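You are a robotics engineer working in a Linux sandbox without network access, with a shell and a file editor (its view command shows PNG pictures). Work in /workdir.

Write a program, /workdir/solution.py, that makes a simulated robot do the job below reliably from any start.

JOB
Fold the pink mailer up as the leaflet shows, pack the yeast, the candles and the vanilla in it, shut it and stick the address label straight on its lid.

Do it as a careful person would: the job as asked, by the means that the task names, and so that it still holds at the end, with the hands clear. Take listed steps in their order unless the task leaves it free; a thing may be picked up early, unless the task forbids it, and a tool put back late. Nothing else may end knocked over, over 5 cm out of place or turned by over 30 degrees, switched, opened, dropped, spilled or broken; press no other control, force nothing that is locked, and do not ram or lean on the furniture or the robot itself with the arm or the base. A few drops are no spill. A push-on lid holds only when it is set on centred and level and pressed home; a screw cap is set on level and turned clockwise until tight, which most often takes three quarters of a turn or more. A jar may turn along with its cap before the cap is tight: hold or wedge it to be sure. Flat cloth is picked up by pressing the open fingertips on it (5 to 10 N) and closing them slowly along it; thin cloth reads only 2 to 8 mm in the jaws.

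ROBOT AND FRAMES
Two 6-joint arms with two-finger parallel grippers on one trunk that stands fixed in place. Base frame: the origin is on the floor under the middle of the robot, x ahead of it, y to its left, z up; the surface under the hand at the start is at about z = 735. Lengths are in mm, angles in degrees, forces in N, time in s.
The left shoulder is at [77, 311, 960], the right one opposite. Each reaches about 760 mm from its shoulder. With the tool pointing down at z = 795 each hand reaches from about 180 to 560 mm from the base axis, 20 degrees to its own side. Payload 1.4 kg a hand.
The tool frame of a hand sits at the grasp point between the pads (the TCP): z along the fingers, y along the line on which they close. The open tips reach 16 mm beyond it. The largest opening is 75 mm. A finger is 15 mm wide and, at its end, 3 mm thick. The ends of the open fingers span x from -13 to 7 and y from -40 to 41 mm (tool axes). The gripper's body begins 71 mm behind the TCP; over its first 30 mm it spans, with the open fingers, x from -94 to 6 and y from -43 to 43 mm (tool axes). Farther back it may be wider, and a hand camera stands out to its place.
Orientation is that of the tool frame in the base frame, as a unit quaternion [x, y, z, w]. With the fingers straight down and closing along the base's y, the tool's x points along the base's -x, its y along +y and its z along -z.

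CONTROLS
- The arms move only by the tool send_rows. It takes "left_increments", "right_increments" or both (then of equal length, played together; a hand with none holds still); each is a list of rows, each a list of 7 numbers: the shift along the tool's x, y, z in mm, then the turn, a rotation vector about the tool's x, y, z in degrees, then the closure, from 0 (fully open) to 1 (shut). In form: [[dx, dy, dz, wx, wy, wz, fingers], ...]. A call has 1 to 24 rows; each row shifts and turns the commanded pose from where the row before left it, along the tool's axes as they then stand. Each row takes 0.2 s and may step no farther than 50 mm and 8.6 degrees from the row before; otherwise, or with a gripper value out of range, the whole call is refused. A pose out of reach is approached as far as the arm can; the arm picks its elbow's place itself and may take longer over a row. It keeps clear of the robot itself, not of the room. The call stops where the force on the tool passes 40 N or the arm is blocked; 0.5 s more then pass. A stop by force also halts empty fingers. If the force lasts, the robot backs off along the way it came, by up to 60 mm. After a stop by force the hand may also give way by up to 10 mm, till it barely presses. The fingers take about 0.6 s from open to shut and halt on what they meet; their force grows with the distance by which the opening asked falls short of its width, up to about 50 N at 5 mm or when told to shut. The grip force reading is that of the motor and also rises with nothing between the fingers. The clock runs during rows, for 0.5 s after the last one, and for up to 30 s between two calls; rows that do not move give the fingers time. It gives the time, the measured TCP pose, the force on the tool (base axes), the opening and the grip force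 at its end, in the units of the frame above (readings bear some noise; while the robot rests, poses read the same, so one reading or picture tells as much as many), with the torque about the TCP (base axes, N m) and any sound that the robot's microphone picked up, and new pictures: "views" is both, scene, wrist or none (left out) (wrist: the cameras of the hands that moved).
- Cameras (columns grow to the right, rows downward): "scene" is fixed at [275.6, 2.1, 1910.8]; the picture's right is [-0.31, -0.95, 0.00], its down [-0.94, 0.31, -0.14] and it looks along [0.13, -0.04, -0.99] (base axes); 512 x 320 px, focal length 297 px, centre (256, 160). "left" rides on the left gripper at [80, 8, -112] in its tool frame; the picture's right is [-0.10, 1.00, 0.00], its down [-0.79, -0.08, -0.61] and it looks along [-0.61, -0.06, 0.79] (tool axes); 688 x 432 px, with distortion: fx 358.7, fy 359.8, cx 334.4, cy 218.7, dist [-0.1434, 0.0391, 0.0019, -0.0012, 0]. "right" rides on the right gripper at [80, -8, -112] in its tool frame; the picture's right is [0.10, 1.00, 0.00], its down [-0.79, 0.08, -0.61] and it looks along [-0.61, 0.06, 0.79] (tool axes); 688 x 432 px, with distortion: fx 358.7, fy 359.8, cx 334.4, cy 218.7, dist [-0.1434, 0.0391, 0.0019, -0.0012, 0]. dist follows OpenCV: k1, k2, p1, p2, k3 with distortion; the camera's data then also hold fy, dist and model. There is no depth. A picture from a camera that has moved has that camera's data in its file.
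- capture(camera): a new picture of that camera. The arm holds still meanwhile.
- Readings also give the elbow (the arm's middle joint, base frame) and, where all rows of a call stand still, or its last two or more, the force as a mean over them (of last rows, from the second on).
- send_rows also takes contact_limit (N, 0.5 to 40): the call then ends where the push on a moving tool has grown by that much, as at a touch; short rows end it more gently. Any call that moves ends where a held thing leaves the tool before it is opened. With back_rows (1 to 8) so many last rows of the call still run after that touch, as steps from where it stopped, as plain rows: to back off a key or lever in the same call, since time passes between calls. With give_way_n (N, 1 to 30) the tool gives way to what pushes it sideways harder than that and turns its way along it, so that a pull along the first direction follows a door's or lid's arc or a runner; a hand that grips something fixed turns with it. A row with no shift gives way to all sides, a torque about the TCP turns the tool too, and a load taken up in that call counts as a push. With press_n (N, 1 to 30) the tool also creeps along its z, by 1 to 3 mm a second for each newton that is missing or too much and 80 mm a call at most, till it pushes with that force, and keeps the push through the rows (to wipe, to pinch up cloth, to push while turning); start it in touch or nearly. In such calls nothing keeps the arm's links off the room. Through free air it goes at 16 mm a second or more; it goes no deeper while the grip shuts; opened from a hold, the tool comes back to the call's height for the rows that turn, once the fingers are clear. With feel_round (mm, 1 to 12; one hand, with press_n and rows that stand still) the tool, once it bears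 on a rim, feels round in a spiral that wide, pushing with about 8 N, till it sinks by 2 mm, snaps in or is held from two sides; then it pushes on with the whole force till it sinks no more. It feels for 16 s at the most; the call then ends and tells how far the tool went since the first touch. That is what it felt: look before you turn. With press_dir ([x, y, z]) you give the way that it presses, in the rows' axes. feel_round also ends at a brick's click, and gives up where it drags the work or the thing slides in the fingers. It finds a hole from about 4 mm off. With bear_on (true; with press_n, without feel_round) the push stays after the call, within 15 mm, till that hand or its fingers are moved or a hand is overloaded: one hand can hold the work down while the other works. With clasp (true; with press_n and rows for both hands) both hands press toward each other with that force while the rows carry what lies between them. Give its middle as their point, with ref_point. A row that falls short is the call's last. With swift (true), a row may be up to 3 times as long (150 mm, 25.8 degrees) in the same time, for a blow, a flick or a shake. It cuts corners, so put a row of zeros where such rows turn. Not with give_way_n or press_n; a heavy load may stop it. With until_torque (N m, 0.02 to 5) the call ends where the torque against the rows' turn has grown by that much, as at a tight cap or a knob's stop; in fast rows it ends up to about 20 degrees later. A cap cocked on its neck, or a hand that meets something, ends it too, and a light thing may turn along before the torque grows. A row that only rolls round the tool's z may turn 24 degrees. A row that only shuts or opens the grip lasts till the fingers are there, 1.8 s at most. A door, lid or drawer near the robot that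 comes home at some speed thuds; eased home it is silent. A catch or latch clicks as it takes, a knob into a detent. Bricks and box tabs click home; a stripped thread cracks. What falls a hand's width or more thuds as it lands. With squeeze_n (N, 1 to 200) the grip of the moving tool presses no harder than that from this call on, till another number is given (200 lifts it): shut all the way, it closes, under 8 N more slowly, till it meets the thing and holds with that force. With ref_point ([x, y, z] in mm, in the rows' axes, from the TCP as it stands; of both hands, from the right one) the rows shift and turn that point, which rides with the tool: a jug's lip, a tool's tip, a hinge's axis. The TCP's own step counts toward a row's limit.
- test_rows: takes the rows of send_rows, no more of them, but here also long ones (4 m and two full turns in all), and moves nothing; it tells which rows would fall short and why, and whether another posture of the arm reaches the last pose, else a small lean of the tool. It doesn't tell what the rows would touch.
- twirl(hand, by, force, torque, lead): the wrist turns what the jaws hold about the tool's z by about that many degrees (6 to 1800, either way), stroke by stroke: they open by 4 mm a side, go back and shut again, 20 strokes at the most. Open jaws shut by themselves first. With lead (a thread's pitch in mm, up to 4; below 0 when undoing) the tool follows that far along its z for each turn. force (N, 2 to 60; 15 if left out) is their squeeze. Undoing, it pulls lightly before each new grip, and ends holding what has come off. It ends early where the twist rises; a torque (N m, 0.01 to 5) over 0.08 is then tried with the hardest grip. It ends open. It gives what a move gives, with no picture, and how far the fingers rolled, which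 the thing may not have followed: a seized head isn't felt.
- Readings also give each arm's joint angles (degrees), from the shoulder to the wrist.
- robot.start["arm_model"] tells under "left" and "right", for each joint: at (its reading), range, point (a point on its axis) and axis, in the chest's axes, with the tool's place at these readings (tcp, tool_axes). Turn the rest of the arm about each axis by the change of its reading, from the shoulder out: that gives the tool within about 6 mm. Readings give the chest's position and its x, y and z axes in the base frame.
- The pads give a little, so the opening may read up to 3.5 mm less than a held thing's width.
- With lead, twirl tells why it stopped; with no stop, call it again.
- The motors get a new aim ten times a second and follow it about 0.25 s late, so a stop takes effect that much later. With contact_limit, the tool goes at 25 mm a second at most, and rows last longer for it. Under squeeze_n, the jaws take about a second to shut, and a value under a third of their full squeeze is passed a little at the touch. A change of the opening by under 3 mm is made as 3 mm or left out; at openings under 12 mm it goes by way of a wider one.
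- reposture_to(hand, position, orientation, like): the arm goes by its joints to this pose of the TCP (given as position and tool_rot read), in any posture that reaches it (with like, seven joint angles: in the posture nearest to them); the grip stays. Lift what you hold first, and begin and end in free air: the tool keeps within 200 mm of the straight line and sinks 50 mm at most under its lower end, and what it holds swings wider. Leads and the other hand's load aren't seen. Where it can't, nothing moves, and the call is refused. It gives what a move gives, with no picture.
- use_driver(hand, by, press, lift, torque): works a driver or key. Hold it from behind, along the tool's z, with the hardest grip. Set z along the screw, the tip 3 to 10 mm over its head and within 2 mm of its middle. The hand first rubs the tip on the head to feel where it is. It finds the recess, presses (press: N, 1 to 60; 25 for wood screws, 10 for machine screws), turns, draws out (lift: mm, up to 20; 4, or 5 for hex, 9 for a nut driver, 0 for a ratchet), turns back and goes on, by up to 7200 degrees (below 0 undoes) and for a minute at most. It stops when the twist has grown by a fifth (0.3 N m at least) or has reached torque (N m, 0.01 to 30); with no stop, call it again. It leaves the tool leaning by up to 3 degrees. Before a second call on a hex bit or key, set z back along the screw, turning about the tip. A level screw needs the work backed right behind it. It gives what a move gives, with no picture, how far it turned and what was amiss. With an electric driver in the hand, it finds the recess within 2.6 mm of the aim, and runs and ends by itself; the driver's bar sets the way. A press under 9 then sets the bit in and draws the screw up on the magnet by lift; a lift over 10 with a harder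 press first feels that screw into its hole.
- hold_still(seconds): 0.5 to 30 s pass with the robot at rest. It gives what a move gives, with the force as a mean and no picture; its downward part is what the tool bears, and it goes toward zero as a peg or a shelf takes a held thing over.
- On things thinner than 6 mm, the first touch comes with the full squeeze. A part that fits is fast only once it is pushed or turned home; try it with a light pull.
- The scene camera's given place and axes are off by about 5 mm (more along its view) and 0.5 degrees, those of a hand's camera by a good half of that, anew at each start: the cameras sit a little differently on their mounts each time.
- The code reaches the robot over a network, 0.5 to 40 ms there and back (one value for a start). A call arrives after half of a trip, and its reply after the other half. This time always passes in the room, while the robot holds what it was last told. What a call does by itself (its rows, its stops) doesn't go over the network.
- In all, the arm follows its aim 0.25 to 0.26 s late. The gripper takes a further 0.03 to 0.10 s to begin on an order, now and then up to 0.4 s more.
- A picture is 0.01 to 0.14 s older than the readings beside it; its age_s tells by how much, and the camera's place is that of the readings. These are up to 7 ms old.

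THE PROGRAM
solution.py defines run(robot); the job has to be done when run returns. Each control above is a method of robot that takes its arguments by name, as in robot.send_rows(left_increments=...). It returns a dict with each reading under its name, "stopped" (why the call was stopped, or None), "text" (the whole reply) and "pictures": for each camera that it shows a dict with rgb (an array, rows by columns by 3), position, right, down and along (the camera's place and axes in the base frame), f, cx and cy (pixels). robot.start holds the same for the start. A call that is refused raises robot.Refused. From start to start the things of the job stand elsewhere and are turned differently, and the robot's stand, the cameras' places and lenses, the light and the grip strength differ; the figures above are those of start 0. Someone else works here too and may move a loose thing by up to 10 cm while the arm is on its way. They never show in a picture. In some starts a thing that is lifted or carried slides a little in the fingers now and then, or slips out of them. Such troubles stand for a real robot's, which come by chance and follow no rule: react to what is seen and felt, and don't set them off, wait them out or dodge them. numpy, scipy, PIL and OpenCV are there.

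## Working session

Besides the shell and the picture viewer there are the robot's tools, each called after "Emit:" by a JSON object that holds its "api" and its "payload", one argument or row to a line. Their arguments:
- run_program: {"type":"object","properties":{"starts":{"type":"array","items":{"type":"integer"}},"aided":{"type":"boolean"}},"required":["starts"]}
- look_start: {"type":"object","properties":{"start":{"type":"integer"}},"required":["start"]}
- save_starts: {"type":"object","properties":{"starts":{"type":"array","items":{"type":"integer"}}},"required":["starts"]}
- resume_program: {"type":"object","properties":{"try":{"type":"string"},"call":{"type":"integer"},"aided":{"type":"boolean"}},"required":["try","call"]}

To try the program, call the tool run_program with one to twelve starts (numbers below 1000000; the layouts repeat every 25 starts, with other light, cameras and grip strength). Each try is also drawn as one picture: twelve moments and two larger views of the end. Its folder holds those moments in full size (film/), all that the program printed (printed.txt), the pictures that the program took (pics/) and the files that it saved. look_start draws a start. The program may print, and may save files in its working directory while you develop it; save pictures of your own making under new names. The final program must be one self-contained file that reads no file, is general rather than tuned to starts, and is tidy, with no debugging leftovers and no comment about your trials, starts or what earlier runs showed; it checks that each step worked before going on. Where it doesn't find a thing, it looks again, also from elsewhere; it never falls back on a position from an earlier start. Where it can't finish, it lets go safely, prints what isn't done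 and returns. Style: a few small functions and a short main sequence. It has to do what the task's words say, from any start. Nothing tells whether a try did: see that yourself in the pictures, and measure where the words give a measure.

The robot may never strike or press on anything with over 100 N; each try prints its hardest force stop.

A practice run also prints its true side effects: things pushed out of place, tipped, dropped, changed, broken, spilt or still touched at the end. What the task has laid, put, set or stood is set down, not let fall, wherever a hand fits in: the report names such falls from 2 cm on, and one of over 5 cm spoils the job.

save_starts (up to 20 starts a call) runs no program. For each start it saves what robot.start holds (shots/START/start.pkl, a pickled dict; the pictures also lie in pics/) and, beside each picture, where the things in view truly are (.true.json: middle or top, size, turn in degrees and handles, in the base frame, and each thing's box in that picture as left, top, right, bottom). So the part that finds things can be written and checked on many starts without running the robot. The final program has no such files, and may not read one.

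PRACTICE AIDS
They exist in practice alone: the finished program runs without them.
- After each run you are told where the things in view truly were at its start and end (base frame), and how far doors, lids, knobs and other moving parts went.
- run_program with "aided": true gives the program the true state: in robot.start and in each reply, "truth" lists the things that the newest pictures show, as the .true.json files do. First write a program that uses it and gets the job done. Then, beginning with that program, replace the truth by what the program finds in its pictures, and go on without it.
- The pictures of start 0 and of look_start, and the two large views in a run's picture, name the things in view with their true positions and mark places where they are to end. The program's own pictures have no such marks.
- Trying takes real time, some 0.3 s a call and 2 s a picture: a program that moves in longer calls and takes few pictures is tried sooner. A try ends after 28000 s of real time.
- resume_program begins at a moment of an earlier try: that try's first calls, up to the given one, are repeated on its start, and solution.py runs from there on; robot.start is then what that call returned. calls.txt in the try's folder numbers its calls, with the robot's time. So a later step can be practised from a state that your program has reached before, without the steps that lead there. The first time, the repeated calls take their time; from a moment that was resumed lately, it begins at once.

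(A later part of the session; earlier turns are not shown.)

```bash
cd /workdir; ls; ls src dev runs | head -120; wc -l src/*
```

```text
dev
last.sh
mk.sh
pics
pics.sh
runs
shots
solution.py
src
src_078
start0
tmp
dev:
ba.py
ba2.py
calfit.py
calmodel.py
devtools.py
dry.py
dry2.py
dt.py
dv.py
e1.py
e10.py
e11.py
e12.py
e13.py
e14.py
e15.py
e16.py
e17.py
e18.py
e19.py
e2.py
e20.py
e3.py
e4.py
e5.py
e6.py
e7.py
e8.py
e9.py
geo.py
hist.py
kin.py
lib0.py
lk.py
off.py

runs:
004_start17
005_start1
005_start17
006_start17
007_start17
007_start3
008_start17
009_start17
010_start17
011_start17
012_start17
013_start17
014_start17
015_start17
016_start17
017_start17
018_start17
019_start17
020_start17
021_start17
022_start17
023_start17
024_start17
025_start17
026_start17
027_start17
028_start17
029_start17
030_start17
031_start17
032_start17
033_start17
034_start17
035_start17
036_start17
037_start17
038_start17
039_start17
040_start17
041_start17
042_start17
043_start17
044_start17
045_start17
046_start17
047_start17
048_start17
049_start17
050_start17
051_start17
052_start17
053_start17
054_start17
055_start17
056_start17
057_start17
058_start17
059_start17
060_start17
061_start17
062_start17
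063_start17
064_start17
065_start17
066_start17
067_start17
068_start17
069_start17
070_start17
071_start17
072_start17
073_start17
074_start17
075_start1
076_start1
077_start1
077_start10
077_start14
078_start1
078_start10
078_start12
078_start16
  375 src/a_core.py
   52 src/b_blank.py
  128 src/c2_look.py
  228 src/c_see.py
  143 src/d2_set.py
  207 src/d_fold.py
  162 src/e_pack.py
  103 src/f_lid.py
   72 src/g_label.py
  183 src/h_main.py
 1653 total
```

```bash
cd /workdir; cat src/a_core.py src/b_blank.py
```

```text
import math
import re
from collections import namedtuple
from contextlib import contextmanager
from functools import lru_cache

import cv2
import numpy as np
from scipy.ndimage import map_coordinates
from scipy.spatial.distance import cdist
from scipy.spatial.transform import Rotation

TABLE = 735.0
CARD = 3.0
X, Y, Z = np.eye(3)
JOINTS = [0, 1, 3, 4, 5, 6]
TIP = np.array([2.0, 0.0, 16.0])  # between the fingertips, from the TCP
CAMERA = np.array([82.0, 0.0, -132.0])  # the middle of a hand's camera, from TIP
ADRIFT = 32  # rows that fall short by more than this in all end a move

# Where the fingertips are, the tool's axes, and the force that the tips exert.
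Pose = namedtuple("Pose", "p R f", defaults=[np.zeros(3)])


class Failed(Exception):
    """A step that could not be done."""


@contextmanager
def tolerating():
    """Let a move fail, where a look at the result follows anyway."""
    try:
        yield
    except Failed as trouble:
        print("trouble:", trouble)


def vec(*v):
    return np.array(v, float)


def norm(v):
    return float(np.linalg.norm(v))


def unit(v):
    return np.asarray(v, float) / norm(v)


def rot(v):
    return cv2.Rodrigues(np.asarray(v, float))[0]


def rotvec(R):
    return Rotation.from_matrix(R).as_rotvec()


def turn(axis, degrees):
    return rot(unit(axis) * math.radians(degrees))


def wrap(angle, full=360):
    return (angle + full / 2) % full - full / 2


def frame(z, x):
    """Tool axes with the fingers along z and the camera's side toward x."""
    z = unit(z)
    x = unit(np.asarray(x, float) - z * np.dot(z, x))
    return np.stack([x, np.cross(z, x), z], 1)


DOWN = frame(-Z, -X)


def between(a, b, step, swing, least=1):
    """Poses from a (left out) to b, at most step mm and swing degrees apart."""
    w = rotvec(b.R @ a.R.T)
    n = math.ceil(max(least, norm(b.p - a.p) / step, math.degrees(norm(w)) / swing, norm(b.f - a.f) / 2.5))
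    return [Pose(a.p + (b.p - a.p) * s, rot(w * s) @ a.R, a.f + (b.f - a.f) * s) for s in np.arange(1, n + 1) / n]


class Arm:
    """One arm: its kinematics, its calibration and what it was last told."""

    SAG = vec(0, 0.08, 0.0, 0.7, 0.7, 1.5)  # unread give, degrees per N m of weight
    GIVE = np.degrees(1e-3 / vec(80, 80, 80, 10, 10, 10))  # the motors' give, degrees per N mm
    HOME = vec(20, 20, 100, 40, 80, 0)
    BAND = vec(0.26, 0.82, 0.55, 0.58, 0.52, 0.42)  # by how much friction holds each joint back

    def __init__(self, name, start):
        model, chest = start["arm_model"][name], vec(*start["chest position"])
        self.name, self.side = name, 1 if name == "left" else -1
        self.q0 = vec(*model["at"])[JOINTS]
        self.limits = np.array(model["range"])[JOINTS]
        self.limits[2, 0] = 13  # where the elbow is straight
        self.points = np.array(model["point"])[JOINTS] + chest
        self.axes = [unit(model["axis"][j]) for j in JOINTS]
        self.tool = Rotation.from_matrix(np.array(model["tool_axes"]).T).as_matrix()
        self.tip = vec(*model["tcp"]) + chest + self.tool @ TIP
        self.cal = np.zeros(15)  # joint offsets, base shift, camera shift, camera turn
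        self.grip, self.busy = 0.0, False
        self.point = np.zeros(3)  # the point of the hand that poses refer to, from TIP
        self.read(start)
        self.rebase()
        picture = start["pictures"][name]
        p, R, _ = self.reading
        axes = np.stack([picture[k] for k in ("right", "down", "along")], 1)
        self.mount = R.T @ (picture["position"] - p), R.T @ axes

    def read(self, reply):
        key = self.name + "_"
        self.q = vec(*reply[key + "joint angles"])[JOINTS]
        R = Rotation.from_quat(reply[key + "tool_rot"]).as_matrix()
        self.reading = Pose(vec(*reply[key + "position"]) + R @ TIP, R)
        self.force = vec(*reply[key + "wrist_force"])
        self.width = reply[key + "gripper_width"]

    def use(self, point=(0, 0, 0)):
        """Let poses and pushes refer to this point of the hand."""
        self.point = vec(*point)

    def rebase(self):
        """After a stop the command restarts from where the hand is."""
        self.sent, self.q_aim, self.push = self.tcp(self.q), self.q, np.zeros(3)
        self.bias, self.lag = np.zeros(6), np.zeros(6)
        self.adrift = 0.0  # by how much rows have fallen short since

    def realign(self):
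        """Estimate the command of a free hand anew."""
        held_back = self.BAND * self.lag
        self.rebase()
        self.sent = self.tcp(self.q + held_back)

    def sync(self):
        """Take the present place as the aim; right only where the hand bears just its planned push."""
        self.bias += self.q_aim - self.q
        self.q_aim = self.q

    def chain(self, q):
        R, t, points, axes = np.eye(3), np.zeros(3), [], []
        for axis, point, angle in zip(self.axes, self.points, np.radians(q - self.q0)):
            points.append(R @ point + t)
            axes.append(R @ axis)
            R = R @ rot(axis * angle)
            t = points[-1] - R @ point
        return R @ self.tip + t, R @ self.tool, np.array(points), np.array(axes)

    def sag(self, q, push=np.zeros(3)):
        """How far the links give, unread, under their weight and the tips' push."""
        p, R, points, axes = self.chain(q)
        centres = np.vstack([(points[1:4] + points[2:5]) / 2, points[5], p + R @ vec(-37, 0, -111)])
        moments = np.cumsum((centres * vec(1.2, 0.9, 0.4, 0.35, 0.7)[:, None])[::-1], 0)[::-1]
        levers = moments - points[1:] * vec(3.55, 2.35, 1.45, 1.05, 0.7)[:, None]
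        weight = 9.81 * vec(0, *(axes[1:, 1] * levers[:, 0] - axes[1:, 0] * levers[:, 1]))
        return self.SAG * 1e-3 * (weight - np.cross(axes, p + R @ self.point - points) @ push)

    def true_pose(self, q, cal=None, sag=None):
        cal = self.cal if cal is None else cal
        p, R = self.chain(q + cal[:6] + (self.sag(q, self.push) if sag is None else sag))[:2]
        return Pose(p + cal[6:9], R)

    @property
    def pose(self):
        p, R, _ = self.true_pose(self.q)
        return Pose(p + R @ self.point + self.reading.p - self.chain(self.q)[0], R)

    @property
    def aim(self):
        p, R, _ = self.true_pose(self.q_aim)
        return Pose(p + R @ self.point, R, self.push)

    def solve(self, pose, q):
        """Joint readings that truly put the tool at pose, and by how much they miss it."""
        for i in range(40):
            if i < 3 or i % 4 == 0:
                offset = self.cal[:6] + self.sag(q, pose.f)
            p, R, points, axes = self.chain(q + offset)
            miss = np.r_[pose.p - pose.R @ self.point - self.cal[6:9] - p, 200 * rotvec(pose.R @ R.T)]
            if norm(miss) < 0.1:
                break
            J = np.hstack([np.cross(axes, p - points), 200 * axes]).T
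            step = np.degrees(np.linalg.solve(J.T @ J + 10 * np.eye(6), J.T @ miss))
            q = np.clip(q + step * min(1, 25 / abs(step).max()), self.limits[:, 0] + 3, self.limits[:, 1] - 3)
        return q, norm(miss)

    def posture(self, pose):
        return self.solve(pose, self.HOME * vec(self.side, 1, 1, 1, 1, 1))

    def room(self, pose):
        """How many degrees the joints keep from their limits at pose."""
        q, miss = self.posture(pose)
        return abs(q - self.limits.T).min() * (miss < 1)

    def reaches(self, pose):
        """Whether the arm gets there with some room in its joints, and with fingers, camera and wrist clear of the trunk."""
        tip = pose.p - pose.R @ self.point - self.cal[6:9]
        parts = [(tip + pose.R @ spot, size) for spot, size in (((0, 0, 0), 45), (CAMERA, 20), ((-46, 0, -245), 35))]
        return all(p[0] - size > 165 or abs(p[1]) > 420 for p, size in parts) and self.room(pose) > 7

    def command(self, pose):
        q, miss = self.solve(pose, self.q_aim)
        if miss > 3:
            raise Failed(f"the {self.name} hand does not reach {pose.p.round()}")
        return self.steer(q, pose.f)

    def steer(self, q, push=np.zeros(3)):
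        """What to tell the arm so that its joints come to q, with friction and the push made up for."""
        self.lag = np.clip(self.lag + (q - self.q_aim) / 0.08, -1, 1)
        self.q_aim, self.push = q, push
        p, R, points, axes = self.chain(q)
        give = self.GIVE * (np.cross(axes, p + R @ self.point - points) @ push)
        q = q + self.bias + self.BAND * self.lag + give
        return self.tcp(np.clip(q, self.limits[:, 0] + 0.5, self.limits[:, 1] - 0.5))

    def tcp(self, q):
        p, R = self.chain(q)[:2]
        return Pose(p - R @ TIP, R)

    def row(self, target):
        """The row that takes the command on to target."""
        (p, R, _), self.sent = self.sent, target
        return [*np.r_[R.T @ (target.p - p), np.degrees(rotvec(R.T @ target.R))].round(5).tolist(), self.grip]


class Bot:
    """Both arms, moved in true base coordinates."""

    def __init__(self, robot):
        self.robot, self.last, self.clicks = robot, robot.start, 0
        self.left, self.right = self.arms = Arm("left", robot.start), Arm("right", robot.start)

    @property
    def origin(self):
        """Where the robot stands, in the frame in which the scene camera sees things."""
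        return (self.left.cal[6:9] + self.right.cal[6:9]) / 2

    def note(self, reply):
        self.last = reply
        self.clicks += sum(line.count("click") for line in reply["text"].split("\n") if line.startswith("heard"))
        for arm in self.arms:
            arm.read(reply)
            for line in re.findall(arm.name + " hand out of reach.*", reply["text"]):
                short = re.findall(r"short by ([\d.]+) mm and ([\d.]+)", line) or [(10, 0)]
                arm.adrift += 1 + max(float(mm) + 3 * float(degrees) for mm, degrees in short)

    def send(self, targets, **options):
        """Send lists of commands, one for each arm and all of one length. A grip that merely shifts does not end it."""
        count, done = len(next(iter(targets.values()))), 0
        for _ in range(count + 5):
            rows, index = {arm.name + "_increments": [] for arm in targets}, []
            for i in range(done, count):
                n = max(len(between(arm.sent, steps[i], 49, 8.5)) for arm, steps in targets.items())
                if len(index) + n > 24:
                    break
                index += [i] * n
                for arm, steps in targets.items():
                    rows[arm.name + "_increments"] += map(arm.row, between(arm.sent, steps[i], 49, 8.5, n))
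            self.note(self.robot.send_rows(**rows, **options))
            stop, done = self.last["stopped"], index[-1] + 1
            if stop:
                if "held thing left" not in stop:
                    break
                done = index[int(re.search(r"row (\d+)", stop)[1]) - 1]
                targets = {arm: targets.get(arm, [arm.sent] * count) for arm in self.arms}
                for arm in self.arms:
                    arm.sent = arm.tcp(arm.q)
            if done == count or any(arm.adrift > ADRIFT for arm in targets):
                return
        for arm in self.arms:
            arm.rebase()
            arm.busy |= arm in targets
        raise Failed(stop)

    def play(self, paths, **options):
        """Take each hand through its list of poses."""
        before = {arm: (arm.q_aim, arm.push) for arm in paths}
        try:
            targets = {arm: [arm.command(pose) for pose in poses] for arm, poses in paths.items()}
        except Failed:
            for arm in paths:
                arm.q_aim, arm.push = before[arm]
            raise
        for arm in paths:
            arm.busy = True
        self.send(targets, **options)
        for arm in paths:
            if arm.adrift > ADRIFT:
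                arm.rebase()
                arm.adrift = 1
                raise Failed(f"the {arm.name} hand fell short")

    def path(self, arm, poses, step):
        out, at = [], arm.aim
        for pose in poses:
            out += between(at, pose, step, min(6.0, step))
            at = pose
        return out

    def go(self, arm, *poses, step=35, grip=None, **options):
        if grip is not None:
            arm.grip = grip
        self.play({arm: self.path(arm, poses, step)}, **options)

    def travel(self, arm, pose, grip=None):
        """Take a raised hand to pose by turning its joints evenly, never dipping on the way."""
        goal, miss = arm.posture(pose)
        if miss > 3:
            raise Failed(f"the {arm.name} hand does not reach {pose.p.round()}")
        if grip is not None:
            arm.grip = grip
        arm.bias *= 0
        for _ in range(3):
            if arm.adrift:
                arm.realign()
            start, steps = arm.aim.p, []
            n = math.ceil(max(0.1, abs(goal - arm.q_aim).max() / 6, norm(pose.p - start) / 38))
            for q, floor in zip(np.linspace(arm.q_aim, goal, n + 1)[1:], np.linspace(start[2], pose.p[2], n + 1)[1:]):
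                p, R, _ = arm.true_pose(q)
                p = p + R @ arm.point
                raised, miss = arm.solve(Pose(vec(p[0], p[1], max(p[2], floor)), R), q)
                steps.append(raised if miss < 1 else q)
            self.send({arm: [arm.steer(q) for q in steps]})
            if not arm.adrift:
                return

    def land(self, arm, pose, back=12 * Z):
        """Bring a free hand exactly to pose, coming from pose + back."""
        near = Pose(pose.p + back, pose.R)
        for allowed in (14, 8, 5):
            self.play({arm: self.path(arm, [near], 35) + between(near, pose, 14, 6)})
            miss = arm.pose.p - pose.p
            if miss @ unit(back) > allowed:
                raise Failed(f"the {arm.name} hand came down on something")
            arm.sync()
            if norm(miss) < 1.5:
                break

    def follow(self, arm, *poses, step=8):
        """Go through poses one by one, making up for the load met on the way."""
        for pose in poses:
            self.go(arm, pose, step=step)
            arm.sync()

    def jaws(self, arm, opening, rows=3, **options):
        arm.grip = 1 - opening / 75
        self.send({arm: [arm.sent] * rows}, **options)

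    def wait(self, seconds):
        self.note(self.robot.hold_still(seconds=seconds))


def hand(camera, ahead=0, outward=0):
    """Tool axes: fingers down with the camera at that bearing, then the wrist leant so many degrees toward x and y."""
    return rot(np.radians([-outward, ahead, 0])) @ frame(-Z, turn(Z, camera) @ X)


class Place:
    """A frame on the table; with side -1 its y is mirrored, so that one recipe serves both sides."""

    def __init__(self, x, y, heading, side=1):
        self.origin, self.heading, self.side = vec(x, y, TABLE), heading, side
        self.axes = turn(Z, heading) * vec(1, side, 1)

    def toward(self, arm):
        return Place(*self.origin[:2], self.heading, arm.side)

    def world(self, p):
        return self.origin + np.asarray(p, float) @ self.axes.T

    def local(self, p):
        return (p - self.origin) @ self.axes

    def __call__(self, p, R, f=(0, 0, 0)):
        return Pose(self.world(p), self.axes @ R * vec(1, self.side, 1), self.axes @ f)


def mirrored(points):
    return points + [(x, -y) for x, y in points[::-1]]


def panel_table():
    """For each panel of the flat blank: its parent, a point of its crease, the way out from there and its outline."""
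    panels = {
        "base": (None, (0, 0), (1, 0), mirrored([(-61.5, 98), (61.5, 98)])),
        "front": ("base", (-61.5, 0), (-1, 0), mirrored([(-130.5, 95), (-61.5, 95)])),
        "back": ("base", (61.5, 0), (1, 0), mirrored([(61.5, 95), (130.5, 95)])),
        "lid": ("back", (130.5, 0), (1, 0), mirrored([(130.5, 87.5), (248, 87.5)])),
        "flap": ("lid", (248, 0), (1, 0), mirrored([(248, 82.3), (290, 82.3), (304, 76.5), (310.5, 62)])),
    }
    ear = [(65, 95), (65, 152.5), (112, 152.5), (126, 127), (128, 95)]
    wing = [(130.5, 87.5), (138, 108.5), (147, 120), (156, 129), (183, 146.5), (221, 146.5), (241.5, 87.5)]
    for side in (1, -1):
        for name, parent, outline in (
            ("front ear", "front", [(-x, y) for x, y in ear[::-1]]),
            ("back ear", "back", ear),
            ("wing", "lid", wing),
            ("outer", "base", [(-63, 98), (-63, 167), (63, 167), (63, 98)]),
            ("top", ("outer", side), [(-58.5, 167), (-58.5, 174), (58.5, 174), (58.5, 167)]),
            ("inner", ("top", side), [(-58.5, 174), (-55.5, 241), (55.5, 241), (58.5, 174)]),
        ):
            panels[name, side] = parent, (0, side * outline[0][1]), (0, side), [(x, side * y) for x, y in outline][::side]
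    return panels


PANELS = panel_table()
FOLDS = list(PANELS)[1:]


def lift(folds, name):
    """The turn and shift that take a panel from where it lay flat to where these fold angles put it."""
    parent, hinge, out, _ = PANELS[name]
    if parent is None:
        return np.eye(3), np.zeros(3)
    R, t = lift(folds, parent)
    hinge, fold = vec(*hinge, CARD / 2), turn((out[1], -out[0], 0), folds.get(name, 0))
    return R @ fold, R @ (hinge - fold @ hinge) + t


@lru_cache(1)
def shadow(angles):
    """Points on the table under the edges of the panels, when the folds have these angles."""
    points = []
    for name, (*_, outline) in PANELS.items():
        R, t = lift(dict(zip(FOLDS, angles)), name)
        points += [np.linspace(a, b, 8) @ R.T[:2] + t for a, b in zip(outline, outline[1:] + outline[:1])]
    return np.vstack(points) * (X + Y)
```

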